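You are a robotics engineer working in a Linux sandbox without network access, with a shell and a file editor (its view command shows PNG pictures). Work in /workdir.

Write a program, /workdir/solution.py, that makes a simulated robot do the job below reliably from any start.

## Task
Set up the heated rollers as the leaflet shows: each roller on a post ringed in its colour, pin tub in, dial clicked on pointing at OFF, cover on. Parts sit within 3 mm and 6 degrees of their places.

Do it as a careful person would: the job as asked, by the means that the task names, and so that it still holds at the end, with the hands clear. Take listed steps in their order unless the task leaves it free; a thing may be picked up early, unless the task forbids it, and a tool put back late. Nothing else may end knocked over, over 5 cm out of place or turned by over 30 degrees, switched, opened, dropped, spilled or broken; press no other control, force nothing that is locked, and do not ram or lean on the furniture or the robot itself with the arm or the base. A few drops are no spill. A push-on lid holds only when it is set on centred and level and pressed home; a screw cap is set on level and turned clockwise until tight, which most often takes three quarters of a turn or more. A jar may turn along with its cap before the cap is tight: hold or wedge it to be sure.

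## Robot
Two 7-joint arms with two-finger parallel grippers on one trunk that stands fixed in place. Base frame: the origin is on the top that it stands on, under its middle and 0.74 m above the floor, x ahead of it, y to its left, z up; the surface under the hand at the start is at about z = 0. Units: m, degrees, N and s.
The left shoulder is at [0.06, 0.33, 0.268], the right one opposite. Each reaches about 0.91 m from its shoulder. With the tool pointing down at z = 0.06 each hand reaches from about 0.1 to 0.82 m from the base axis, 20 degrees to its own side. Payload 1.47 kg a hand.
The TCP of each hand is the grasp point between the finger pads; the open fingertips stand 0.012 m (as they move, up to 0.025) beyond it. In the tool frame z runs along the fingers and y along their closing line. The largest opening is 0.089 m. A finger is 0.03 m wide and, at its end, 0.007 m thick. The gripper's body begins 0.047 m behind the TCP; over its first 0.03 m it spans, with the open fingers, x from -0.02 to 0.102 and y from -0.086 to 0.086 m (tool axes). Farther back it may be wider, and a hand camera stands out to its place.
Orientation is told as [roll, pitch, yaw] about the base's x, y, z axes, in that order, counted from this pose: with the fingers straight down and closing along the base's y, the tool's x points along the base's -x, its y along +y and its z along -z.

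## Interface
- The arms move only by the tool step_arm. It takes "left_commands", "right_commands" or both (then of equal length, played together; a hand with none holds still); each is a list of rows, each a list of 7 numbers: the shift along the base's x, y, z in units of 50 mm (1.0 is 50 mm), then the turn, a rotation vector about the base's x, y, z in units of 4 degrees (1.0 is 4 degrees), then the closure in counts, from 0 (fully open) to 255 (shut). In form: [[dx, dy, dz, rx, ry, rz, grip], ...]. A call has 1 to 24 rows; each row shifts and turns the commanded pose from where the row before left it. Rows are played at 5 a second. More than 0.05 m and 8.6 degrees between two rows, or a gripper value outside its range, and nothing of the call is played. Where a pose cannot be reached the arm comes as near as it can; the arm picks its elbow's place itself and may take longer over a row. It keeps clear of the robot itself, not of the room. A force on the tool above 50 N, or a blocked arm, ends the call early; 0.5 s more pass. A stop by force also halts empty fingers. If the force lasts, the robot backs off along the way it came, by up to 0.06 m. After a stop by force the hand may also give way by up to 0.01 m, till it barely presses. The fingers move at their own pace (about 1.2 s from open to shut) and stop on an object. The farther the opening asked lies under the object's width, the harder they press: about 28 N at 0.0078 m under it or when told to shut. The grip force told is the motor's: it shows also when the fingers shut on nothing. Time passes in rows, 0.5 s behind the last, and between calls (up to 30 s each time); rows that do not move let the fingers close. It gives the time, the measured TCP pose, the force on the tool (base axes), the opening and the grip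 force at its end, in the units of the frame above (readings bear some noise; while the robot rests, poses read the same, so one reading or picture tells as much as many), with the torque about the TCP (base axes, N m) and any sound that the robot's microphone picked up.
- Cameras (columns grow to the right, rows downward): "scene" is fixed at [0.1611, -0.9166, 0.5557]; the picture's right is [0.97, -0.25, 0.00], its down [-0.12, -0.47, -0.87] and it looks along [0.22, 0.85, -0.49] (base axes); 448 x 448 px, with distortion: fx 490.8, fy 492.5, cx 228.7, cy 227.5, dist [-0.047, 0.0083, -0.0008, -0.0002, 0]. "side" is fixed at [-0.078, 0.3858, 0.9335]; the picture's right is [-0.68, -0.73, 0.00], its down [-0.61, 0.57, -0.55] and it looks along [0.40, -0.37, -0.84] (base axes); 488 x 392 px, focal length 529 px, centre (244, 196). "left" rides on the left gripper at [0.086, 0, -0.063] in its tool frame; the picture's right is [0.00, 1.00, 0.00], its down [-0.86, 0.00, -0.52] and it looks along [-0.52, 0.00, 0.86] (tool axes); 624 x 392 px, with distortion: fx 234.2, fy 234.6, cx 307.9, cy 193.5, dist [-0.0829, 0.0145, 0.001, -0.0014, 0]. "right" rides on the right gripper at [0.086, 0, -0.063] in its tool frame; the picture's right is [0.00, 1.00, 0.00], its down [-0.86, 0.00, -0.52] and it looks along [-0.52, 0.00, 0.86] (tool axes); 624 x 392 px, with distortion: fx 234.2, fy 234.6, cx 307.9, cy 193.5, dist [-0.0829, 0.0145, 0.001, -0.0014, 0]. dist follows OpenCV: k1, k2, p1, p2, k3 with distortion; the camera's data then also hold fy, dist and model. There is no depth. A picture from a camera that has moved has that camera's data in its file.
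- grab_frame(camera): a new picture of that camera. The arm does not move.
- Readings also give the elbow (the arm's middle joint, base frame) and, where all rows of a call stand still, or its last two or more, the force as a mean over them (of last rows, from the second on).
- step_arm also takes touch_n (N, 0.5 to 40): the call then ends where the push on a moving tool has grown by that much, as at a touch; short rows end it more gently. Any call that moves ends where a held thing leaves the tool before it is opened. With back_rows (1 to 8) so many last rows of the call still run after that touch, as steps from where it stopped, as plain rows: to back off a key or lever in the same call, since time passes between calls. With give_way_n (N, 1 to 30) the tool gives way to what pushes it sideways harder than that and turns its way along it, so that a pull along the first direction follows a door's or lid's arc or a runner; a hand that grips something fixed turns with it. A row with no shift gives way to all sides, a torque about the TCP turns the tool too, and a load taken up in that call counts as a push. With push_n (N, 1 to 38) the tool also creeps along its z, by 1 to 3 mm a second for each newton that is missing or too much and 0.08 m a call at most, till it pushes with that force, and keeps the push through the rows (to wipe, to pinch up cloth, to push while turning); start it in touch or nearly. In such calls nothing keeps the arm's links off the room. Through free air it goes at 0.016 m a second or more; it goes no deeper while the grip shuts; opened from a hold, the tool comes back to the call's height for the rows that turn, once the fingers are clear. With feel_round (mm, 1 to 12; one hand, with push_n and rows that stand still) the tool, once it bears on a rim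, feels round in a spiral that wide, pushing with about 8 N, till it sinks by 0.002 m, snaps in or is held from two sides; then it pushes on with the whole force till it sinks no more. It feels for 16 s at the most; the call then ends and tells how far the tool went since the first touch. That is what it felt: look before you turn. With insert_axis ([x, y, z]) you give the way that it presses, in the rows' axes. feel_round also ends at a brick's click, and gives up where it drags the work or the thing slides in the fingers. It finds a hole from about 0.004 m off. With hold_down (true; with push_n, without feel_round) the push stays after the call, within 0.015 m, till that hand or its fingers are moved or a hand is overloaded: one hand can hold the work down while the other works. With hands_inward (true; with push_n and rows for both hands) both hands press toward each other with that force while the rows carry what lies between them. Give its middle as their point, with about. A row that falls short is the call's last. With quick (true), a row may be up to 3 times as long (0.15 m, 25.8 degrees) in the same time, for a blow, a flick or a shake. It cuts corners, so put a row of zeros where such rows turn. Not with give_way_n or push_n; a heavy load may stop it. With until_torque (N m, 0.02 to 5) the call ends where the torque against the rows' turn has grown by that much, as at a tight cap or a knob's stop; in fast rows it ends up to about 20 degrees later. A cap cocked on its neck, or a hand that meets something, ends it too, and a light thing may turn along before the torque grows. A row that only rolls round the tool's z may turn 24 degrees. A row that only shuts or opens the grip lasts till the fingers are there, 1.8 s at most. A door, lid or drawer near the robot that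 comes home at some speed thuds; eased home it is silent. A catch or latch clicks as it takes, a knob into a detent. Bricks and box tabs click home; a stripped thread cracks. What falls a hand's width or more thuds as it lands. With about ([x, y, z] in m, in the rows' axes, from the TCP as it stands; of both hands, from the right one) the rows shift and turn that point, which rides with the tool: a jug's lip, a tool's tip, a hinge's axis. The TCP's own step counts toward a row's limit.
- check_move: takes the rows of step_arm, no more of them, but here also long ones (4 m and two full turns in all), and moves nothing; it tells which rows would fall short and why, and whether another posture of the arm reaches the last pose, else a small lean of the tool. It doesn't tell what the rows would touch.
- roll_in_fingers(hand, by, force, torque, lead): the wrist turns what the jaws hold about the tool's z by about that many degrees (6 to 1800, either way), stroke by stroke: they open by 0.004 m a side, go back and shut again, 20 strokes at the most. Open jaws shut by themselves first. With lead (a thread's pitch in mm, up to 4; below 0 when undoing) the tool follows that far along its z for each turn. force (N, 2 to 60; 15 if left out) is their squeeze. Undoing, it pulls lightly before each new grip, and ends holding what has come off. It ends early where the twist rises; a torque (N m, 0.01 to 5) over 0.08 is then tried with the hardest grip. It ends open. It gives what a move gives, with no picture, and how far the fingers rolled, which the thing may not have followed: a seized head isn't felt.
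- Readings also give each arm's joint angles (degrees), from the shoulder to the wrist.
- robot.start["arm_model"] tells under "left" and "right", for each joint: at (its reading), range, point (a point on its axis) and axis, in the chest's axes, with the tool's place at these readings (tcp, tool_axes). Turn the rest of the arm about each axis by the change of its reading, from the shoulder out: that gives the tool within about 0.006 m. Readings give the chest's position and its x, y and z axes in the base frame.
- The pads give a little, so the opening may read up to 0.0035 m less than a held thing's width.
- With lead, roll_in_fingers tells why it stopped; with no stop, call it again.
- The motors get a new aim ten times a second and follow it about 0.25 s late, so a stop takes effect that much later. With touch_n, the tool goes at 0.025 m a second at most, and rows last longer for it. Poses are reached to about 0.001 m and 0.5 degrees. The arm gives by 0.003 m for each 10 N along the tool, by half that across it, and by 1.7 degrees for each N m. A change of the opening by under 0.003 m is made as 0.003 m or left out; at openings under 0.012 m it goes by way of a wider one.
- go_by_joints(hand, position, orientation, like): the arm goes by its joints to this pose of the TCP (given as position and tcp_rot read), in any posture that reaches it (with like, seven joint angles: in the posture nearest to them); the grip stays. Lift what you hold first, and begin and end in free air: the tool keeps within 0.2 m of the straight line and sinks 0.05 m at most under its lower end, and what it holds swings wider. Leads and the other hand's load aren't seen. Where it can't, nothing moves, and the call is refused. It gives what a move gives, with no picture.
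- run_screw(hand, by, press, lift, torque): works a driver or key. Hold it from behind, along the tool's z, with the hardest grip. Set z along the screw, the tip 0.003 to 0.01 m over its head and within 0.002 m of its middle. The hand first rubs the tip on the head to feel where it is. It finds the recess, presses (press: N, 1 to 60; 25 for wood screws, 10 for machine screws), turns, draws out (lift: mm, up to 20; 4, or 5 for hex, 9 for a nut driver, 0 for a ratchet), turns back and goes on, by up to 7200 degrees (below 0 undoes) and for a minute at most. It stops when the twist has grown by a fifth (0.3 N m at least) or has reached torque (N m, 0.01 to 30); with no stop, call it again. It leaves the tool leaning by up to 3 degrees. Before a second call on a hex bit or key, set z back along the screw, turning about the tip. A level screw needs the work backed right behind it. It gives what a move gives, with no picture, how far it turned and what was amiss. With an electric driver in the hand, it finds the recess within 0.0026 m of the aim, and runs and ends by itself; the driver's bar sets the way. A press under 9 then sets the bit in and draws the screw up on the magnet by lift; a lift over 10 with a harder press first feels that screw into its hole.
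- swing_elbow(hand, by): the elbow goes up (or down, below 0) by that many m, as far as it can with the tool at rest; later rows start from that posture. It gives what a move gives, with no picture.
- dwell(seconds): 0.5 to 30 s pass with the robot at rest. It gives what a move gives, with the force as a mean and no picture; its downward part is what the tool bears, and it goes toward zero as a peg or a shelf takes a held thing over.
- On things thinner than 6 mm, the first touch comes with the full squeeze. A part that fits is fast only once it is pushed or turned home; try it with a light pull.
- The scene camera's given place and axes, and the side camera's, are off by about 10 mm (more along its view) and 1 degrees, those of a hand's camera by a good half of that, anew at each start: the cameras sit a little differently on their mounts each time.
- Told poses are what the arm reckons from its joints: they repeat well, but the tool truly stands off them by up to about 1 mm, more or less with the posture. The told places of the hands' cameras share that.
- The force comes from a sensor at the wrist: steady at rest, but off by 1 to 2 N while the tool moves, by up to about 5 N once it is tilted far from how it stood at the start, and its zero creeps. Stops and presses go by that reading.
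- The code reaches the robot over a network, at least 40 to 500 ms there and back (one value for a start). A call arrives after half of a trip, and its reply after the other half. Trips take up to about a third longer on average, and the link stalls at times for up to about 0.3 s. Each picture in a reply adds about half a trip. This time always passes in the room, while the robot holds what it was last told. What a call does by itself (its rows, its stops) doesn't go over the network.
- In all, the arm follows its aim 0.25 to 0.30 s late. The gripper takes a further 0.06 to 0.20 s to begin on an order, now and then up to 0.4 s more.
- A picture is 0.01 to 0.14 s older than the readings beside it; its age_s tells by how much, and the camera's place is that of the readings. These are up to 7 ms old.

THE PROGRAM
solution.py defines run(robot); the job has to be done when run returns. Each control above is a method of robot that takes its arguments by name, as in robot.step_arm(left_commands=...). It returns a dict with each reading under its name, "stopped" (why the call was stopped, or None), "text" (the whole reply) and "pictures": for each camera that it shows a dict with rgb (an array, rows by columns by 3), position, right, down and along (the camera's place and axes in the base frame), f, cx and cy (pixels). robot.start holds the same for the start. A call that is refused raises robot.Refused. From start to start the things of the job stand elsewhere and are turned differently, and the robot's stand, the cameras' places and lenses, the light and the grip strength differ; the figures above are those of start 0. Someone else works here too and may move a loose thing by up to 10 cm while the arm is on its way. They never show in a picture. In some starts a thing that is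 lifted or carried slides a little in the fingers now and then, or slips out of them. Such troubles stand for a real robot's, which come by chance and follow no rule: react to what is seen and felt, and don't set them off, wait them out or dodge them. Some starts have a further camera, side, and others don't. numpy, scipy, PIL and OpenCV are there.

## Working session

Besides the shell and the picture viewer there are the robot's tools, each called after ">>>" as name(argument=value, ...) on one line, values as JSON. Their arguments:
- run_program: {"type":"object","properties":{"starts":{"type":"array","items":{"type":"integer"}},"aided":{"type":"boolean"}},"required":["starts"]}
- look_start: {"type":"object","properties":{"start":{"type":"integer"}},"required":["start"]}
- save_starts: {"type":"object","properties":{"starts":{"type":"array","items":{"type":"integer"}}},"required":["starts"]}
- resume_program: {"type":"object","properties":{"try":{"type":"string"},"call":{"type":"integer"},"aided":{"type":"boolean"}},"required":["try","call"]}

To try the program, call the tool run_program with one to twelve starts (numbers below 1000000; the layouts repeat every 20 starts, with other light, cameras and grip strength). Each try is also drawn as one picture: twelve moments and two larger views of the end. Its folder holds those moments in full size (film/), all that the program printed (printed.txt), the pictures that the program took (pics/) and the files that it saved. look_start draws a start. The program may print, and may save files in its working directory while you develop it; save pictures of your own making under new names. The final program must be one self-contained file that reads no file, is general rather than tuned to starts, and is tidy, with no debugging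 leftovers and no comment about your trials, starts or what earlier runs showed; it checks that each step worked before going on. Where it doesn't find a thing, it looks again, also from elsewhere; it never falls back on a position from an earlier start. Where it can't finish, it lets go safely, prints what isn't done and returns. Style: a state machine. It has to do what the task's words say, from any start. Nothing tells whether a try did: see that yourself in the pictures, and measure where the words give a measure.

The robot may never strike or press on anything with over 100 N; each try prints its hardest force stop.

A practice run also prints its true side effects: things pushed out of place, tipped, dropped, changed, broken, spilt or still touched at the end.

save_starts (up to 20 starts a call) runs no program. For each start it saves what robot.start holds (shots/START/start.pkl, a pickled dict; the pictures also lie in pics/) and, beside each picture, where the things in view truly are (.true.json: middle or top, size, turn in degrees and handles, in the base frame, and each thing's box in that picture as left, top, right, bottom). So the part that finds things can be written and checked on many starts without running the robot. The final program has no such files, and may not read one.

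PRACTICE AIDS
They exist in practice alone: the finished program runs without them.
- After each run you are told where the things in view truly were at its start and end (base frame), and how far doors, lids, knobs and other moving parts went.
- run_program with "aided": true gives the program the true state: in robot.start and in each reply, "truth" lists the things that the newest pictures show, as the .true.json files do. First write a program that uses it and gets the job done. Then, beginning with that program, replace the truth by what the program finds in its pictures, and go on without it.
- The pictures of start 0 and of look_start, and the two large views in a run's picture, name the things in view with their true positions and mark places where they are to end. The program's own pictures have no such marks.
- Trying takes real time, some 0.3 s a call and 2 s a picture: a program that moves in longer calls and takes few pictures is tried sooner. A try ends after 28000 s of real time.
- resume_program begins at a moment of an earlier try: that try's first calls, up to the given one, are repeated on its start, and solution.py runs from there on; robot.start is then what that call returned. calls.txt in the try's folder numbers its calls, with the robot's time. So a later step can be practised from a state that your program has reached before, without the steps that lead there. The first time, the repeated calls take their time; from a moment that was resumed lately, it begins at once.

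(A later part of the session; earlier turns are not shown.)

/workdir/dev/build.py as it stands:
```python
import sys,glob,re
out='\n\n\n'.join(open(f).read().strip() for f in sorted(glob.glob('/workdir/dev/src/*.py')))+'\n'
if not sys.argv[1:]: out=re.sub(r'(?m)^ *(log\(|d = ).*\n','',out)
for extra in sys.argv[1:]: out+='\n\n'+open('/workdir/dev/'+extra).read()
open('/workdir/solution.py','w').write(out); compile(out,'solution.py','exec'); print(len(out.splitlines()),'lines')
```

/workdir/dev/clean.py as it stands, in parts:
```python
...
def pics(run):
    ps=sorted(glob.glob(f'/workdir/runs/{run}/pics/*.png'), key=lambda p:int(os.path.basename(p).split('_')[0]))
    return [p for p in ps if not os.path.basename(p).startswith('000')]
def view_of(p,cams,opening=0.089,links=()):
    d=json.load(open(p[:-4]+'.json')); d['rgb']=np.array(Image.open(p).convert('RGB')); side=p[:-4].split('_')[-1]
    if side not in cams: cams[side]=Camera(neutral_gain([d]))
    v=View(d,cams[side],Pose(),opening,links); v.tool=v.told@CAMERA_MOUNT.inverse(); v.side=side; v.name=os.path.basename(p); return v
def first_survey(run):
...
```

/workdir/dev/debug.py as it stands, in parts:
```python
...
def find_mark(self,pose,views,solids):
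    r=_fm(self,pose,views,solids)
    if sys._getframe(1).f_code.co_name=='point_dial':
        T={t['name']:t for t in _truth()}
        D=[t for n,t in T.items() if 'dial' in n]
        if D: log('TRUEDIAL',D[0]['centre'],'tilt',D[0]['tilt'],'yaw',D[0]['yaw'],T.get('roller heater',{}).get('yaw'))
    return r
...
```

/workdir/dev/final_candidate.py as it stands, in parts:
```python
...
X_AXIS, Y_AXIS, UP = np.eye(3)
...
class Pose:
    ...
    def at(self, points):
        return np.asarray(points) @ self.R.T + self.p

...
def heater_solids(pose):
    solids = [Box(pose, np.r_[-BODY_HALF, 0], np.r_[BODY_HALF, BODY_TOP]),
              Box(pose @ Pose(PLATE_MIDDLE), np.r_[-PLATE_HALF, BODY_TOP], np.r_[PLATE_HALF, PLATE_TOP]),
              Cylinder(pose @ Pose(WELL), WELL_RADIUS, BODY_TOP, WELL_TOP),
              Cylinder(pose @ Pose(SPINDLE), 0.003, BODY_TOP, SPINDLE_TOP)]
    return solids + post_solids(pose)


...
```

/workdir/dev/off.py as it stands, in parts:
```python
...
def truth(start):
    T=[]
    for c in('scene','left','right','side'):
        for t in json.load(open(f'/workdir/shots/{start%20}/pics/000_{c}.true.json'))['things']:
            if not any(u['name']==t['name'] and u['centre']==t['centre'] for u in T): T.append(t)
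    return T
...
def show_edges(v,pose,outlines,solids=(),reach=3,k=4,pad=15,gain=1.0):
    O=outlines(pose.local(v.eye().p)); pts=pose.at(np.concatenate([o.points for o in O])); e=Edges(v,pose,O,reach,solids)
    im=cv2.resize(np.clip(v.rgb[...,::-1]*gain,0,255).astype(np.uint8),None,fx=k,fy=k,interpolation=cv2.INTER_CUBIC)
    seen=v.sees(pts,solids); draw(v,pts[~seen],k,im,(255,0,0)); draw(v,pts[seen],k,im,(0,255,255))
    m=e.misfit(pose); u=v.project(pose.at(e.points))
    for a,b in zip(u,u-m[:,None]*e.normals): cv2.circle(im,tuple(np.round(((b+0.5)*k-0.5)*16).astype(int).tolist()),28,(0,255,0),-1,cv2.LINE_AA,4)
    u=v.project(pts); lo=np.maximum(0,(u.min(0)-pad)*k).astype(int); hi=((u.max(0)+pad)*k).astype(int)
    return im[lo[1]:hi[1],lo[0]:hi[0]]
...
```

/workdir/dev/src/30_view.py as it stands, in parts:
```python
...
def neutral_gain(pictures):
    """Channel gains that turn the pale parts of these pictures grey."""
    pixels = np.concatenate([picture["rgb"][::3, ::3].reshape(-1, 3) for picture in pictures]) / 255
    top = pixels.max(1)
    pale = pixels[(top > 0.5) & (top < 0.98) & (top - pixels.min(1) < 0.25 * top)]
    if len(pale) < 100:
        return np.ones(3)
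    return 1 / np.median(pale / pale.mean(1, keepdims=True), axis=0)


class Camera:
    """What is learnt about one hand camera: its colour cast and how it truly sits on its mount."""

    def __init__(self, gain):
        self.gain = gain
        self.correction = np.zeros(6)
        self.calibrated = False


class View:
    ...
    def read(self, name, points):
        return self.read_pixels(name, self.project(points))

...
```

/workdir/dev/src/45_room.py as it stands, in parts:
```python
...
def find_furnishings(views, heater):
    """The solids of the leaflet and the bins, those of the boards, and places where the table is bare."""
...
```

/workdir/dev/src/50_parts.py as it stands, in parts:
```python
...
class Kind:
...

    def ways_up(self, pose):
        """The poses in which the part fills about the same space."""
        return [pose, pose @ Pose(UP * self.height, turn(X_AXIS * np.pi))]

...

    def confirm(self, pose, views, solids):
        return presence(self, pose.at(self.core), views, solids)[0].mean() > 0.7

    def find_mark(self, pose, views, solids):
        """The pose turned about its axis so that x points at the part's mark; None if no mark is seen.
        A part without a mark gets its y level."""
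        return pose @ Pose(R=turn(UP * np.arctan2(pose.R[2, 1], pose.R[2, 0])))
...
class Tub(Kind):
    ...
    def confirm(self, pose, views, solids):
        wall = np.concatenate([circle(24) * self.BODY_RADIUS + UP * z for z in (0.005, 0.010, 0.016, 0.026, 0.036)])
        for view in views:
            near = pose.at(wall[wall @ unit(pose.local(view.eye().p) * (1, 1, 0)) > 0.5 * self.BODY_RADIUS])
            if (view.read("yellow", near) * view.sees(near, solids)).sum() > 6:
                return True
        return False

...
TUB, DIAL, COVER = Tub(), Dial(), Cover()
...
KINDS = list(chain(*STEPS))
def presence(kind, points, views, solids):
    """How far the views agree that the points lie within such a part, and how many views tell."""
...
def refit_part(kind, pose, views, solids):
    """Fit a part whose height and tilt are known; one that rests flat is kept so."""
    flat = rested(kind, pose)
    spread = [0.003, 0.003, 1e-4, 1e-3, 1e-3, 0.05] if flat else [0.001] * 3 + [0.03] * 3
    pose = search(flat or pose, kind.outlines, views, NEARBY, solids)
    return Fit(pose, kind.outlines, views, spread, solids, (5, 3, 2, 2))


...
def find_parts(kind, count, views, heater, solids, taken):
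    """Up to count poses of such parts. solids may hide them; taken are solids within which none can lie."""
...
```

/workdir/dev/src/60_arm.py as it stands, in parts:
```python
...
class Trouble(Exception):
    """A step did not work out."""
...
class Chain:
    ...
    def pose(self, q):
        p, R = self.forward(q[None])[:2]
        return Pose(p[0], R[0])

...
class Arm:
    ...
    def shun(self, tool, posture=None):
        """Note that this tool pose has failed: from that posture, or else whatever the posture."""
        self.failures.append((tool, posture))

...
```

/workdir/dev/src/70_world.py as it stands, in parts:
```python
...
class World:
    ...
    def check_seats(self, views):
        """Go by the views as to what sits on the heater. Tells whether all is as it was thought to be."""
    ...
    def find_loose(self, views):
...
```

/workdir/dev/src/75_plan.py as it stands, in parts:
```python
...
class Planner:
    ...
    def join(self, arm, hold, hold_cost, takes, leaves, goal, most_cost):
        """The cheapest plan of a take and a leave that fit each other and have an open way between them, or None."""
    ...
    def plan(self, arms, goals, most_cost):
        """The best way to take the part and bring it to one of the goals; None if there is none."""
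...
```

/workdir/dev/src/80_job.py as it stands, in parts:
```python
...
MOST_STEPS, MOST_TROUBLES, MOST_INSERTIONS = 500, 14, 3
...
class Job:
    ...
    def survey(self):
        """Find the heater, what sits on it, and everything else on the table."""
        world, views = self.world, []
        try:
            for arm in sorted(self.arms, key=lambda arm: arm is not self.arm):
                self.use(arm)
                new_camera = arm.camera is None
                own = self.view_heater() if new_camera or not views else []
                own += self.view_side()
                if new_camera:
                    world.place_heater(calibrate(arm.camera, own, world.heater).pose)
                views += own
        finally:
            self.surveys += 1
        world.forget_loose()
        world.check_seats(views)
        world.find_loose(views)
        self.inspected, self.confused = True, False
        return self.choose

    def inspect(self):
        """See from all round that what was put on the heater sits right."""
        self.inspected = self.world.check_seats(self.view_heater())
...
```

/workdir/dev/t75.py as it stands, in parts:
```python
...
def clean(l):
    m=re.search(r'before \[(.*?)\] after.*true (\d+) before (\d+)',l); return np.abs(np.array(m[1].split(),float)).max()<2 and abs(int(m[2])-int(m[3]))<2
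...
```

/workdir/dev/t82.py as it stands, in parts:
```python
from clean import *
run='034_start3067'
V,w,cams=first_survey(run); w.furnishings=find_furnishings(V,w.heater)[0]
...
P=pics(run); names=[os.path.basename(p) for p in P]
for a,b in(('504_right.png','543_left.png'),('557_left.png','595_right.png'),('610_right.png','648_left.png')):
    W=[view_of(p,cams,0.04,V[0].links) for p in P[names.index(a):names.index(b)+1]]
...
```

```bash
cd /workdir/dev; cat > t83.py <<'E'
from clean import *
runs=sorted(os.path.basename(p) for k in ('028','030','034') for p in glob.glob(f'/workdir/runs/{k}_start*'))
rows=[]
for run in runs:
    P=pics(run)[:18]; out=[]
    for side in('right','left'):
        Q=[p for p in P if side in os.path.basename(p)]
        lv=[]
        for p in Q:
            px=np.array(Image.open(p).convert('RGB'))[::3,::3].reshape(-1,3)/255
            lv.append((np.percentile(px.mean(1),90),np.percentile(px.mean(1),97),px.mean()))
        lv=np.array(lv)
        out.append('%s first p90 %.2f p97 %.2f mean %.2f | all p90 %.2f..%.2f mean %.2f..%.2f'%(side[0],*lv[0],lv[:,0].min(),lv[:,0].max(),lv[:,2].min(),lv[:,2].max()))
    print(run[4:],'  ||  '.join(out))
E
python t83.py
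cat > t84.py <<'E'
from clean import *
run='034_start3067'
V,w,cams=first_survey(run); w.furnishings=find_furnishings(V,w.heater)[0]
fixed=w.furnishings+heater_solids(w.heater)
P=pics(run); names=[os.path.basename(p) for p in P]
W=[view_of(p,cams,0.04,V[0].links) for p in P[names.index('504_right.png'):names.index('543_left.png')+1]]
d=find_parts(DIAL,1,W,w.heater,fixed,w.furnishings); print([(p.p,p.tilt) for p in d]); ims=[]
for n in('495_right.png','549_left.png','601_right.png','656_right.png'):
    v=view_of(P[names.index(n)],cams,0.044); f=refit_part(DIAL,d[0],[v],fixed); print(n,f.pose.p,f.support,f.hits,f.expected)
    ims.append(cv2.resize(show_edges(v,f.pose,DIAL.outlines,fixed,2,6,15,2.0),(450,450)))
cv2.imwrite('/workdir/view/d3067b.png',np.hstack(ims))
E
python t84.py
```

```text
start1000 r first p90 0.85 p97 0.89 mean 0.51 | all p90 0.76..0.86 mean 0.42..0.51  ||  l first p90 0.80 p97 0.85 mean 0.47 | all p90 0.72..0.90 mean 0.45..0.54
start1021 r first p90 0.89 p97 0.98 mean 0.55 | all p90 0.82..0.89 mean 0.45..0.55  ||  l first p90 0.69 p97 0.76 mean 0.38 | all p90 0.69..0.82 mean 0.38..0.50
start1042 r first p90 0.78 p97 0.89 mean 0.45 | all p90 0.76..0.90 mean 0.42..0.53  ||  l first p90 0.89 p97 0.96 mean 0.48 | all p90 0.89..0.98 mean 0.48..0.63
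start1063 r first p90 0.85 p97 0.91 mean 0.57 | all p90 0.83..1.00 mean 0.47..0.64  ||  l first p90 0.88 p97 0.93 mean 0.56 | all p90 0.79..0.90 mean 0.51..0.62
start1085 r first p90 0.86 p97 0.95 mean 0.55 | all p90 0.83..0.94 mean 0.51..0.58  ||  l first p90 0.94 p97 1.00 mean 0.57 | all p90 0.82..0.96 mean 0.52..0.62
start1106 r first p90 0.84 p97 0.91 mean 0.52 | all p90 0.79..0.93 mean 0.45..0.53  ||  l first p90 0.99 p97 1.00 mean 0.62 | all p90 0.84..0.99 mean 0.49..0.62
start1127 r first p90 0.86 p97 0.95 mean 0.54 | all p90 0.77..0.87 mean 0.42..0.56  ||  l first p90 0.97 p97 1.00 mean 0.58 | all p90 0.86..1.00 mean 0.54..0.69
start1149 r first p90 0.85 p97 0.99 mean 0.55 | all p90 0.85..0.94 mean 0.48..0.60  ||  l first p90 0.79 p97 0.91 mean 0.49 | all p90 0.76..0.85 mean 0.44..0.57
start1171 r first p90 0.75 p97 0.85 mean 0.41 | all p90 0.73..0.91 mean 0.41..0.53  ||  l first p90 0.89 p97 0.97 mean 0.49 | all p90 0.78..0.91 mean 0.43..0.56
start1193 r first p90 0.69 p97 0.78 mean 0.40 | all p90 0.68..0.81 mean 0.38..0.46  ||  l first p90 0.71 p97 0.77 mean 0.40 | all p90 0.71..0.84 mean 0.40..0.51
start1216 r first p90 0.89 p97 0.95 mean 0.54 | all p90 0.79..0.92 mean 0.45..0.54  ||  l first p90 0.82 p97 0.87 mean 0.46 | all p90 0.69..0.85 mean 0.40..0.48
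start1237 r first p90 0.93 p97 0.99 mean 0.56 | all p90 0.90..0.98 mean 0.50..0.60  ||  l first p90 0.89 p97 0.93 mean 0.52 | all p90 0.78..0.93 mean 0.48..0.59
start2004 r first p90 0.85 p97 0.93 mean 0.51 | all p90 0.79..0.95 mean 0.46..0.57  ||  l first p90 0.94 p97 1.00 mean 0.55 | all p90 0.80..0.94 mean 0.44..0.56
start2028 r first p90 0.99 p97 1.00 mean 0.63 | all p90 0.93..1.00 mean 0.53..0.68  ||  l first p90 0.76 p97 0.88 mean 0.43 | all p90 0.73..0.93 mean 0.43..0.58
start2050 r first p90 1.00 p97 1.00 mean 0.69 | all p90 0.99..1.00 mean 0.56..0.69  ||  l first p90 0.83 p97 0.87 mean 0.45 | all p90 0.80..0.94 mean 0.45..0.56
start2072 r first p90 0.80 p97 0.89 mean 0.52 | all p90 0.80..0.88 mean 0.46..0.57  ||  l first p90 0.81 p97 0.86 mean 0.41 | all p90 0.72..0.91 mean 0.41..0.54
start2094 r first p90 0.81 p97 0.85 mean 0.48 | all p90 0.81..0.96 mean 0.46..0.61  ||  l first p90 1.00 p97 1.00 mean 0.59 | all p90 0.81..1.00 mean 0.46..0.59
start2115 r first p90 0.88 p97 0.94 mean 0.52 | all p90 0.80..0.98 mean 0.47..0.59  ||  l first p90 0.92 p97 0.95 mean 0.55 | all p90 0.77..0.92 mean 0.44..0.55
start2138 r first p90 0.92 p97 0.97 mean 0.57 | all p90 0.76..0.92 mean 0.41..0.57  ||  l first p90 0.99 p97 1.00 mean 0.55 | all p90 0.99..1.00 mean 0.53..0.62
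start2159 r first p90 0.96 p97 0.99 mean 0.59 | all p90 0.81..0.96 mean 0.44..0.59  ||  l first p90 0.81 p97 0.90 mean 0.45 | all p90 0.77..0.86 mean 0.43..0.52
start2171 r first p90 0.84 p97 0.91 mean 0.51 | all p90 0.81..0.87 mean 0.45..0.53  ||  l first p90 0.81 p97 0.90 mean 0.50 | all p90 0.73..0.85 mean 0.44..0.53
start2183 r first p90 0.91 p97 0.97 mean 0.59 | all p90 0.89..0.98 mean 0.52..0.63  ||  l first p90 0.83 p97 0.92 mean 0.53 | all p90 0.83..0.96 mean 0.48..0.62
start2205 r first p90 0.92 p97 0.98 mean 0.61 | all p90 0.83..0.92 mean 0.49..0.61  ||  l first p90 0.88 p97 1.00 mean 0.57 | all p90 0.78..0.90 mean 0.48..0.63
start2221 r first p90 0.90 p97 0.99 mean 0.52 | all p90 0.80..0.96 mean 0.47..0.57  ||  l first p90 0.83 p97 0.95 mean 0.41 | all p90 0.74..0.92 mean 0.37..0.50
start3000 r first p90 0.88 p97 0.92 mean 0.53 | all p90 0.83..0.94 mean 0.46..0.56  ||  l first p90 0.91 p97 0.97 mean 0.50 | all p90 0.82..0.99 mean 0.49..0.60
start3022 r first p90 0.84 p97 0.93 mean 0.51 | all p90 0.76..0.90 mean 0.40..0.55  ||  l first p90 1.00 p97 1.00 mean 0.59 | all p90 1.00..1.00 mean 0.55..0.70
start3046 r first p90 0.98 p97 1.00 mean 0.62 | all p90 0.86..0.99 mean 0.49..0.62  ||  l first p90 0.82 p97 0.87 mean 0.46 | all p90 0.76..0.92 mean 0.42..0.57
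start3067 r first p90 0.70 p97 0.76 mean 0.42 | all p90 0.65..0.75 mean 0.37..0.46  ||  l first p90 0.88 p97 0.93 mean 0.50 | all p90 0.77..0.95 mean 0.50..0.60
start3089 r first p90 0.84 p97 0.92 mean 0.49 | all p90 0.79..0.97 mean 0.46..0.57  ||  l first p90 0.80 p97 0.86 mean 0.44 | all p90 0.76..0.88 mean 0.44..0.51
start3113 r first p90 0.82 p97 0.87 mean 0.53 | all p90 0.74..0.88 mean 0.43..0.57  ||  l first p90 0.93 p97 0.98 mean 0.59 | all p90 0.85..0.99 mean 0.53..0.64
start3136 r first p90 0.76 p97 0.89 mean 0.42 | all p90 0.76..0.87 mean 0.41..0.51  ||  l first p90 0.96 p97 0.99 mean 0.53 | all p90 0.90..0.99 mean 0.49..0.60
start3157 r first p90 0.90 p97 0.97 mean 0.55 | all p90 0.85..0.96 mean 0.47..0.59  ||  l first p90 0.79 p97 0.85 mean 0.48 | all p90 0.72..0.84 mean 0.44..0.55
start3168 r first p90 0.84 p97 0.96 mean 0.50 | all p90 0.83..0.89 mean 0.45..0.54  ||  l first p90 0.90 p97 0.98 mean 0.52 | all p90 0.80..0.95 mean 0.41..0.56
start3184 r first p90 0.81 p97 0.94 mean 0.49 | all p90 0.81..1.00 mean 0.49..0.58  ||  l first p90 0.80 p97 0.88 mean 0.50 | all p90 0.74..0.95 mean 0.46..0.67
start3210 r first p90 0.92 p97 0.96 mean 0.61 | all p90 0.78..0.92 mean 0.49..0.61  ||  l first p90 0.89 p97 0.92 mean 0.57 | all p90 0.73..0.89 mean 0.47..0.58
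start3225 r first p90 0.91 p97 0.95 mean 0.59 | all p90 0.85..0.99 mean 0.51..0.63  ||  l first p90 0.81 p97 0.92 mean 0.50 | all p90 0.79..0.96 mean 0.50..0.59
[(array([ 0.2605, -0.3646,  0.008 ]), 0.001970900171669611)]
495_right.png [ 0.2602 -0.3648  0.008 ] 0.6764705882352942 [23] [34]
549_left.png [ 0.2593 -0.3656  0.008 ] 0.35294117647058826 [12] [34]
601_right.png [ 0.2605 -0.3647  0.008 ] 0.5 [17] [34]
656_right.png [ 0.2601 -0.3643  0.008 ] 0.5882352941176471 [20] [34]
```

View /workdir/view/d3067b.png

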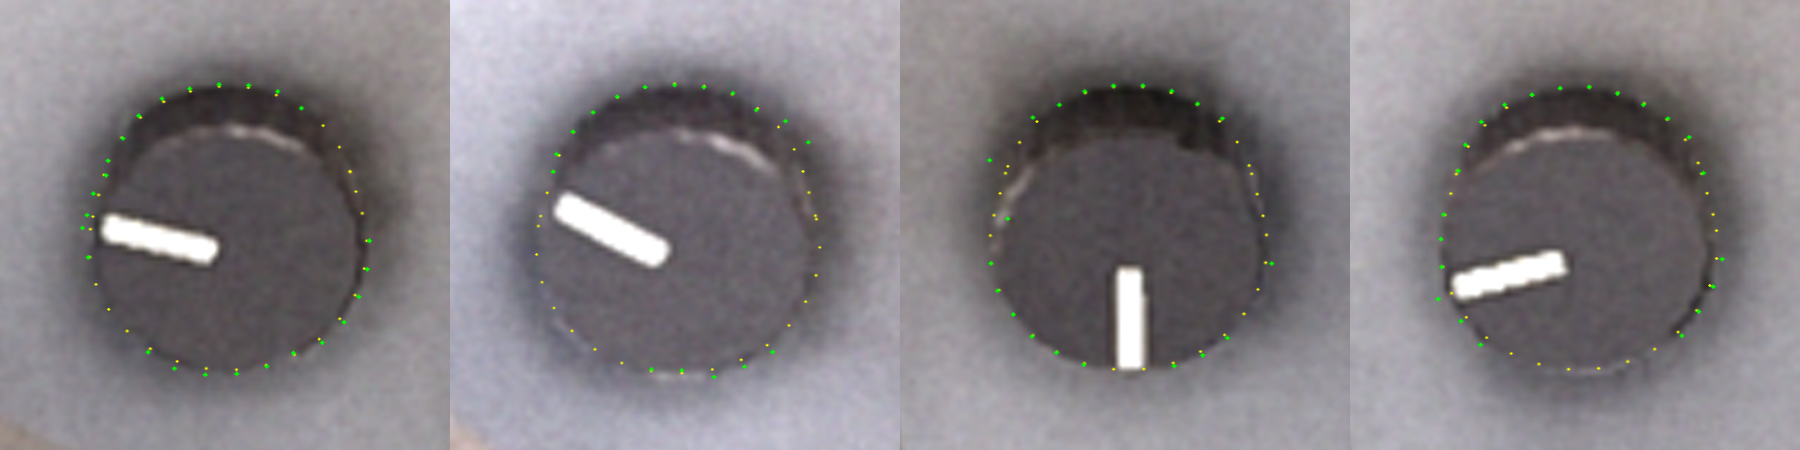

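```bash
cd /workdir/dev; cp -r src src_bak12; python - <<'E'
def rep(f,a,b):
    s=open(f).read(); assert s.count(a)==1,(f,a,s.count(a)); open(f,'w').write(s.replace(a,b))
rep('src/30_view.py','''    """Channel gains that turn the pale parts of these pictures grey."""
    pixels = np.concatenate([picture["rgb"][::3, ::3].reshape(-1, 3) for picture in pictures]) / 255
    top = pixels.max(1)
    pale = pixels[(top > 0.5) & (top < 0.98) & (top - pixels.min(1) < 0.25 * top)]
    if len(pale) < 100:
        return np.ones(3)
    return 1 / np.median(pale / pale.mean(1, keepdims=True), axis=0)
''','''    """Channel gains that turn the pale parts of these pictures grey, and brighten them if they are dim."""
    pixels = np.concatenate([picture["rgb"][::3, ::3].reshape(-1, 3) for picture in pictures]) / 255
    exposure = 0.82 / np.clip(np.percentile(pixels.mean(1), 90), 0.5, 0.82)
    top = pixels.max(1)
    pale = pixels[(top > 0.5 / exposure) & (top < 0.98) & (top - pixels.min(1) < 0.25 * top)]
    if len(pale) < 100:
        return np.full(3, exposure)
    return exposure / np.median(pale / pale.mean(1, keepdims=True), axis=0)
''')
rep('src/30_view.py','its colour cast and how it truly sits','its exposure, its colour cast and how it truly sits')
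rep('src/50_parts.py','''    def ways_up(self, pose):
        return [pose]
''','''    def confirm(self, pose, views, solids):
        return presence(self, pose.at(self.core), views, solids)[0].mean() > 0.55

    def ways_up(self, pose):
        return [pose]
''')
rep('src/80_job.py','''        self.inspected, self.confused = True, False
        return self.choose
''','''        self.inspected, self.confused = True, False
        if all(part.kind is not COVER for part in world.parts) and self.troubles < MOST_TROUBLES / 3:
            raise Trouble("the cover, which the hands have to keep clear of, is not to be seen")
        return self.choose
''')
E
grep -n -A22 "view, screens = self.look(), self.world.screens(part)" src/80_job.py; grep -n "gain" src/*.py
```

```text
288:        view, screens = self.look(), self.world.screens(part)
289-        fit = refit_part(kind, part.pose, [view], screens)
290-        d = part.pose.step_to(fit.pose)
291-        evidence = kind.top_evidence(fit.pose, [view], screens)
292-        log('refit sup %.2f' % fit.support, fit.expected, d[:3] * 1000, np.degrees(d[3:]), 'ev %.1f' % evidence)
293-        if fit.support < 0.4:
294-            arm.shun(plan.contact.tool)
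295-            raise Trouble(f"the {kind.name} is not to be seen where it was")
296-        if evidence < -0.6:
297-            part.pose = kind.ways_up(fit.pose)[-1]
298-            self.withdraw()
299-            return self.choose
300-        part.pose = fit.pose
301-        marked = kind is DIAL and DIAL.find_mark(fit.pose, [view], screens)
302-        if marked:
303-            log('mark', np.degrees(fit.pose.step_to(marked)[3:]))
304-            plan.hold, part.pose = marked.inverse() @ fit.pose @ plan.hold, marked
305-        return self.grasp
306-
307-    def grasp(self):
308-        arm, kind = self.arm, self.plan.part.kind
309-        tool = self.plan.part.pose @ self.plan.hold
310-        self.inspected = self.inspected and kind is COVER
src/00_head.py:4:planner picks the arm and the hold; the part and the heater are then measured again from close by, and the part is
src/30_view.py:14:def neutral_gain(pictures):
src/30_view.py:15:    """Channel gains that turn the pale parts of these pictures grey, and brighten them if they are dim."""
src/30_view.py:28:    def __init__(self, gain):
src/30_view.py:29:        self.gain = gain
src/30_view.py:84:        colours = cv2.GaussianBlur(self.rgb * np.float32(self.camera.gain / 255), (0, 0), 0.7)
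src/30_view.py:127:            return sample(self.rgb, pixels) * (self.camera.gain / 255)
src/50_parts.py:47:        """How far what the view shows at these points is neither for nor against this part being there."""
src/50_parts.py:298:    """The fit of a part near this rough pose; it rests flat unless the views speak against that."""
src/60_arm.py:139:        gain = 0.02 * np.r_[0, np.abs(np.diff(way, axis=0)).max(1).cumsum()]
src/60_arm.py:140:        return (gaps > np.minimum(np.minimum(gaps[0] + gain, gaps[-1] + gain[-1] - gain) - 0.005, margin)).all()
src/60_arm.py:317:        self.camera = self.camera or Camera(neutral_gain([picture]))
```

```bash
cd /workdir/dev; python - <<'E'
def rep(f,a,b):
    s=open(f).read(); assert s.count(a)==1,(f,a,s.count(a)); open(f,'w').write(s.replace(a,b))
rep('src/80_job.py','''        if fit.support < 0.4:
            arm.shun(plan.contact.tool)
''','''        marked = kind is DIAL and DIAL.find_mark(fit.pose, [view], screens)
        if fit.support < (0.25 if marked else 0.4):  # A dial's edge fades into its shadow, but its mark tells of it.
            arm.shun(plan.contact.tool)
''')
rep('src/80_job.py','''        part.pose = fit.pose
        marked = kind is DIAL and DIAL.find_mark(fit.pose, [view], screens)
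        if marked:
''','''        part.pose = fit.pose
        if marked:
''')
E
sed -n '/    def find_loose/,/^$/p' src/70_world.py
cat > t85.py <<'E'
from clean import *
import clean,off
off.log=lambda *a:None
DIM=float(sys.argv[2])
if DIM!=1:
    _o=Image.open
    class I:
        @staticmethod
        def open(p): return Image.fromarray(np.uint8(np.array(_o(p).convert('RGB'))*DIM))
    clean.Image=I
NAMES={'pink roller':'pink hair','purple roller':'purple hair','teal roller':'teal hair','pin tub':'pin tub','dial':'heat dial','cover':'roller cover'}
runs=sorted(os.path.basename(p) for k in ('028','030','034') for p in glob.glob(f'/workdir/runs/{k}_start*'))
if sys.argv[3:]: runs=[r for r in runs if r[-4:] in sys.argv[3:]]
for run in runs[int(sys.argv[1])::2]:
    V,w,cams=first_survey(run); w.check_seats(V); w.find_loose(V); T=truth(int(run.split('start')[1])); out=[]
    for k in KINDS:
        got=[p for p in w.parts if p.kind is k]; U=[t for t in T if NAMES[k.name] in t['name']]
        e=[min([np.linalg.norm(t['centre']-p.pose.at(UP*k.height/2))*1000 for t in U],default=-1) for p in got]
        out.append('%s%s %d %.1f'%('!!' if len(got)!=len(k.seats) or max(e)>3 else '',k.name[:4],len(got),max(e,default=0)))
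    print(run,'gain',['%.2f'%c.gain.mean() for c in cams.values()],'furn',len(w.furnishings),len(w.boards),' | '.join(out),flush=True)
E
rm -f cal4_*; (OMP_NUM_THREADS=1 python t85.py 0 1 > o1.txt 2>&1 &) ; OMP_NUM_THREADS=1 timeout 570 python t85.py 1 1 > o2.txt 2>&1; sleep 5; sort o1.txt o2.txt
```

```text
    def find_loose(self, views):
        furnishings, boards, spots = find_furnishings(views, self.heater)
        if len(furnishings + boards) >= len(self.furnishings + self.boards):
            self.furnishings, self.boards, self.spots = furnishings, boards, spots
        fixed = self.furnishings + heater_solids(self.heater)
        for kind in KINDS:
            missing, taken = len(self.seat_goals(kind)), self.part_solids() + self.furnishings
            for pose in find_parts(kind, missing, views, self.heater, fixed, taken) if missing else ():
                self.parts.append(Part(kind, pose, sure=kind.top_evidence(pose, views, fixed + taken) > 1))
        log('FOUND', [(p.kind.name[:4], p.pose.p.round(3).tolist(), round(p.pose.tilt), p.sure) for p in self.parts if not p.seat])

028_start1000 gain ['1.01', '1.03'] furn 6 2 pink 3 1.2 | purp 4 1.7 | teal 4 1.1 | pin  1 0.6 | dial 1 0.6 | cove 1 0.8
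028_start1021 gain ['1.01', '1.19'] furn 6 2 pink 3 1.0 | purp 4 1.2 | teal 4 1.8 | pin  1 1.0 | dial 1 1.7 | cove 1 0.7
028_start1042 gain ['1.06', '1.01'] furn 6 2 pink 3 1.6 | purp 4 1.6 | teal 4 1.0 | pin  1 1.1 | dial 1 1.4 | cove 1 1.2
028_start1063 gain ['1.00', '1.00'] furn 6 2 pink 3 1.4 | purp 4 1.0 | teal 4 0.9 | pin  1 1.3 | dial 1 2.1 | cove 1 1.4
028_start1085 gain ['1.01', '1.00'] furn 6 2 pink 3 0.5 | purp 4 1.2 | teal 4 0.8 | pin  1 1.7 | !!dial 1 3.1 | cove 1 1.6
028_start1106 gain ['1.00', '1.00'] furn 6 2 pink 3 0.8 | purp 4 0.7 | teal 4 0.8 | pin  1 1.1 | dial 1 2.0 | cove 1 1.2
028_start1127 gain ['1.00', '1.00'] furn 6 2 pink 3 1.3 | purp 4 1.2 | teal 4 1.3 | pin  1 1.1 | dial 1 1.2 | cove 1 1.2
028_start1149 gain ['1.00', '1.04'] furn 6 2 pink 3 0.9 | purp 4 0.8 | teal 4 0.8 | pin  1 1.3 | dial 1 1.0 | cove 1 1.7
028_start1171 gain ['1.09', '1.00'] furn 6 2 pink 3 1.5 | purp 4 1.6 | teal 4 1.3 | pin  1 1.3 | dial 1 2.2 | cove 1 1.0
028_start1193 gain ['1.19', '1.16'] furn 6 2 pink 3 1.4 | purp 4 1.4 | teal 4 1.4 | pin  1 2.6 | dial 1 2.0 | cove 1 2.7
028_start1216 gain ['1.00', '1.00'] furn 6 2 pink 3 1.2 | purp 4 1.2 | teal 4 1.4 | pin  1 1.3 | dial 1 1.8 | cove 1 0.6
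028_start1237 gain ['1.00', '1.00'] furn 6 2 pink 3 1.6 | purp 4 1.6 | teal 4 1.6 | pin  1 0.9 | dial 1 1.2 | cove 1 0.8
030_start2004 gain ['1.00', '1.00'] furn 6 2 pink 3 1.5 | purp 4 1.1 | teal 4 1.2 | pin  1 0.6 | dial 1 1.4 | cove 1 1.3
030_start2028 gain ['1.00', '1.08'] furn 6 2 pink 3 1.2 | purp 4 1.8 | teal 4 1.3 | pin  1 2.2 | dial 1 2.9 | cove 1 2.2
030_start2050 gain ['1.00', '1.00'] furn 6 2 pink 3 0.9 | purp 4 0.9 | teal 4 0.9 | pin  1 1.7 | dial 1 2.7 | cove 1 1.2
030_start2072 gain ['1.03', '1.02'] furn 6 2 pink 3 2.0 | purp 4 2.3 | teal 4 1.9 | pin  1 0.7 | dial 1 1.3 | cove 1 1.6
030_start2094 gain ['1.01', '1.01'] furn 6 2 pink 3 1.3 | purp 4 1.5 | teal 4 1.3 | pin  1 1.6 | dial 1 1.8 | cove 1 1.0
030_start2115 gain ['1.00', '1.00'] furn 6 2 pink 3 2.3 | purp 4 2.2 | teal 4 2.3 | pin  1 2.1 | !!dial 1 3.0 | cove 1 1.8
030_start2138 gain ['1.00', '1.00'] furn 6 2 pink 3 1.2 | purp 4 1.3 | teal 4 1.5 | pin  1 1.1 | dial 1 1.2 | cove 1 1.3
030_start2159 gain ['1.01', '1.01'] furn 6 2 pink 3 1.3 | purp 4 1.3 | teal 4 1.4 | pin  1 1.2 | dial 1 1.2 | cove 1 1.2
030_start2171 gain ['1.00', '1.02'] furn 6 2 pink 3 1.7 | purp 4 1.6 | teal 4 1.7 | pin  1 0.7 | dial 1 1.1 | cove 1 0.7
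030_start2183 gain ['1.01', '1.00'] furn 6 2 pink 3 0.8 | purp 4 0.8 | teal 4 0.9 | pin  1 0.3 | dial 1 0.6 | cove 1 0.6
030_start2205 gain ['1.00', '1.00'] furn 6 2 pink 3 1.6 | purp 4 1.4 | teal 4 1.3 | pin  1 1.1 | dial 1 2.2 | cove 1 1.3
030_start2221 gain ['1.01', '1.00'] furn 6 2 pink 3 0.9 | purp 4 0.8 | teal 4 0.9 | pin  1 0.1 | dial 1 1.0 | cove 1 1.1
034_start3000 gain ['1.00', '1.00'] furn 6 2 pink 3 0.9 | purp 4 1.2 | teal 4 0.9 | pin  1 0.2 | dial 1 0.8 | cove 1 1.0
034_start3022 gain ['1.00', '1.00'] furn 6 2 pink 3 2.0 | purp 4 2.3 | teal 4 2.5 | pin  1 1.9 | !!dial 1 3.6 | cove 1 1.3
```

```bash
cd /workdir/dev; pkill -f t85.py; S="3046 3067 3089 3113 3136 3157 3168 3184 3210 3225"; (OMP_NUM_THREADS=1 python t85.py 0 1 $S > o1.txt 2>&1 &) ; OMP_NUM_THREADS=1 timeout 570 python t85.py 1 1 $S > o2.txt 2>&1; sleep 25; sort o1.txt o2.txt; python t82.py | tail -3
```

```text
034_start3046 gain ['1.00', '1.00'] furn 6 2 pink 3 0.4 | purp 4 0.5 | teal 4 1.5 | pin  1 0.7 | dial 1 0.7 | cove 1 1.0
034_start3067 gain ['1.17', '1.00'] furn 6 2 pink 3 1.4 | purp 4 1.4 | teal 4 1.3 | pin  1 1.1 | dial 1 0.6 | cove 1 1.1
034_start3089 gain ['1.00', '1.03'] furn 6 2 pink 3 1.5 | purp 4 1.6 | teal 4 1.5 | pin  1 1.3 | dial 1 2.1 | cove 1 1.3
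034_start3113 gain ['1.00', '1.00'] furn 6 2 pink 3 1.6 | purp 4 1.8 | teal 4 1.6 | pin  1 1.1 | dial 1 1.5 | cove 1 1.3
034_start3136 gain ['1.07', '1.00'] furn 6 2 pink 3 0.8 | purp 4 0.8 | teal 4 0.9 | pin  1 0.4 | dial 1 1.0 | cove 1 0.9
034_start3157 gain ['1.00', '1.03'] furn 6 2 pink 3 1.5 | purp 4 1.4 | teal 4 1.4 | pin  1 2.0 | dial 1 2.2 | cove 1 1.5
034_start3168 gain ['1.00', '1.00'] furn 6 2 pink 3 1.1 | purp 4 1.2 | teal 4 1.3 | pin  1 1.2 | dial 1 0.4 | cove 1 1.7
034_start3184 gain ['1.01', '1.02'] furn 6 2 pink 3 1.4 | purp 4 1.2 | teal 4 1.4 | pin  1 1.9 | dial 1 1.6 | cove 1 2.6
034_start3210 gain ['1.00', '1.00'] furn 6 2 pink 3 1.7 | purp 4 1.2 | teal 4 1.2 | pin  1 1.2 | dial 1 1.9 | cove 1 1.1
034_start3225 gain ['1.00', '1.02'] furn 6 2 pink 3 1.0 | purp 4 2.0 | teal 4 0.7 | pin  1 1.5 | dial 1 2.2 | cove 1 1.3
504_right.png 13 presence 0.97 [array([ 0.3996, -0.3007,  0.008 ])]
557_left.png 13 presence 0.91 [array([ 0.4062, -0.296 ,  0.01  ])]
610_right.png 13 presence 0.93 [array([ 0.4007, -0.3013,  0.008 ])]
```

```bash
cd /workdir/dev; S="3067 1193 1021 1171 3136 1042"; for s in $S; do rm -f cal4_*$s.pkl; done; (OMP_NUM_THREADS=1 python t85.py 0 0.75 $S > o1.txt 2>&1 &) ; OMP_NUM_THREADS=1 timeout 570 python t85.py 1 0.75 $S > o2.txt 2>&1; sleep 25; sort o1.txt o2.txt
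```

```text
028_start1021 gain ['1.24', '1.59'] furn 6 2 pink 3 1.0 | purp 4 1.2 | teal 4 1.8 | pin  1 1.0 | dial 1 1.7 | cove 1 0.7
028_start1042 gain ['1.41', '1.24'] furn 6 2 pink 3 1.7 | purp 4 1.6 | teal 4 1.0 | pin  1 1.1 | dial 1 1.4 | cove 1 1.2
028_start1171 gain ['1.46', '1.23'] furn 6 2 pink 3 1.5 | purp 4 1.5 | teal 4 1.3 | pin  1 1.3 | dial 1 2.2 | cove 1 1.0
028_start1193 gain ['1.59', '1.55'] furn 6 2 pink 3 1.4 | purp 4 1.4 | teal 4 1.4 | pin  1 2.6 | dial 1 2.1 | cove 1 2.7
034_start3067 gain ['1.56', '1.25'] furn 6 2 pink 3 1.4 | purp 4 1.4 | teal 4 1.3 | pin  1 1.2 | dial 1 0.6 | cove 1 1.1
034_start3136 gain ['1.43', '1.14'] furn 6 2 pink 3 0.8 | purp 4 0.8 | teal 4 0.9 | pin  1 0.4 | dial 1 1.0 | cove 1 0.9
```

```bash
cd /workdir/dev; rm -f cal4_*; python build.py; diff final_034.py ../solution.py; awk 'length>120' ../solution.py | wc -l; python -m pyflakes ../solution.py 2>&1 | head
```

```text
2346 lines
264c264
<     """Channel gains that turn the pale parts of these pictures grey."""
---
>     """Channel gains that turn the pale parts of these pictures grey, and brighten them if they are dim."""
265a266
>     exposure = 0.82 / np.clip(np.percentile(pixels.mean(1), 90), 0.5, 0.82)
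267c268
<     pale = pixels[(top > 0.5) & (top < 0.98) & (top - pixels.min(1) < 0.25 * top)]
---
>     pale = pixels[(top > 0.5 / exposure) & (top < 0.98) & (top - pixels.min(1) < 0.25 * top)]
269,270c270,271
<         return np.ones(3)
<     return 1 / np.median(pale / pale.mean(1, keepdims=True), axis=0)
---
>         return np.full(3, exposure)
>     return exposure / np.median(pale / pale.mean(1, keepdims=True), axis=0)
274c275
<     """What is learnt about one hand camera: its colour cast and how it truly sits on its mount."""
---
>     """What is learnt about one hand camera: its exposure, its colour cast and how it truly sits on its mount."""
1041a1043,1045
>     def confirm(self, pose, views, solids):
>         return presence(self, pose.at(self.core), views, solids)[0].mean() > 0.55
> 
2091a2096,2097
>         if all(part.kind is not COVER for part in world.parts) and self.troubles < MOST_TROUBLES / 3:
>             raise Trouble("the cover, which the hands have to keep clear of, is not to be seen")
2160c2166,2167
<         if fit.support < 0.4:
---
>         marked = kind is DIAL and DIAL.find_mark(fit.pose, [view], screens)
>         if fit.support < (0.25 if marked else 0.4):  # A dial's edge fades into its shadow, but its mark tells of it.
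2168d2174
<         marked = kind is DIAL and DIAL.find_mark(fit.pose, [view], screens)
0
python3.13: No module named pyflakes
```

>>> run_program(starts=[3067])

```text
start 3067: the program ran to its end; ended at 769 s after 502 calls; force stops 0; side effects: none; picture: runs/035_start3067/film.png
truly, at the start (base frame, m): roller heater middle [0.256, 0.04, 0.051], turned -90.0 degrees; pink hair roller middle [0.422, 0.45, 0.042], turned -90.0 degrees; pink hair roller middle [0.34, 0.318, 0.042], turned -90.0 degrees; pink hair roller middle [0.273, 0.435, 0.042], turned -92.0 degrees; purple hair roller middle [0.429, 0.395, 0.042], turned -173.0 degrees; purple hair roller middle [0.427, 0.23, 0.042], turned 20.0 degrees; purple hair roller middle [0.258, 0.384, 0.042], turned -90.0 degrees; purple hair roller middle [0.125, 0.251, 0.034], turned -55.0 degrees; teal hair roller middle [0.398, 0.333, 0.042], turned -81.0 degrees; teal hair roller middle [0.34, 0.45, 0.042], turned -90.0 degrees; teal hair roller middle [0.346, 0.273, 0.042], turned 86.0 degrees; teal hair roller middle [0.35, 0.388, 0.042], turned 127.0 degrees; pin tub middle [0.208, -0.186, 0.031], turned -110.0 degrees; roller cover middle [0.399, -0.301, 0.065], turned -90.0 degrees; heat dial middle [0.26, -0.365, 0.017], turned -164.0 degrees; roller set leaflet middle [0.602, 0.06, 0.133], turned -85.0 degrees
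truly, at the end (base frame, m): roller heater middle [0.256, 0.04, 0.051], turned -89.0 degrees; pink hair roller middle [0.312, 0.082, 0.084], turned -159.0 degrees; pink hair roller middle [0.312, 0.012, 0.084], turned -130.0 degrees; pink hair roller middle [0.311, 0.152, 0.084], turned -131.0 degrees; purple hair roller middle [0.254, 0.109, 0.084], turned 171.0 degrees; purple hair roller middle [0.253, 0.165, 0.084], turned -11.0 degrees; purple hair roller middle [0.254, 0.054, 0.084], turned -74.0 degrees; purple hair roller middle [0.255, -0.002, 0.084], turned -78.0 degrees; teal hair roller middle [0.198, -0.003, 0.084], turned -157.0 degrees; teal hair roller middle [0.198, 0.109, 0.084], turned -174.0 degrees; teal hair roller middle [0.197, 0.165, 0.084], turned 51.0 degrees; teal hair roller middle [0.198, 0.053, 0.084], turned 49.0 degrees; pin tub middle [0.31, -0.083, 0.067], turned -168.0 degrees; roller cover middle [0.255, 0.08, 0.099], turned -89.0 degrees; heat dial middle [0.207, -0.085, 0.051], turned -91.0 degrees; pink t-shirt middle [0.388, 0.631, 0.048], its own corners (two of the hem, then the upper outer ends) [[0.38, 0.725, 0.008], [0.407, 0.621, 0.006], [0.259, 0.711, 0.016], [0.448, 0.7, 0.005]], the middle of its top edge [0.356, 0.52, 0.008], 12% lying open
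The heated rollers are set up.
```

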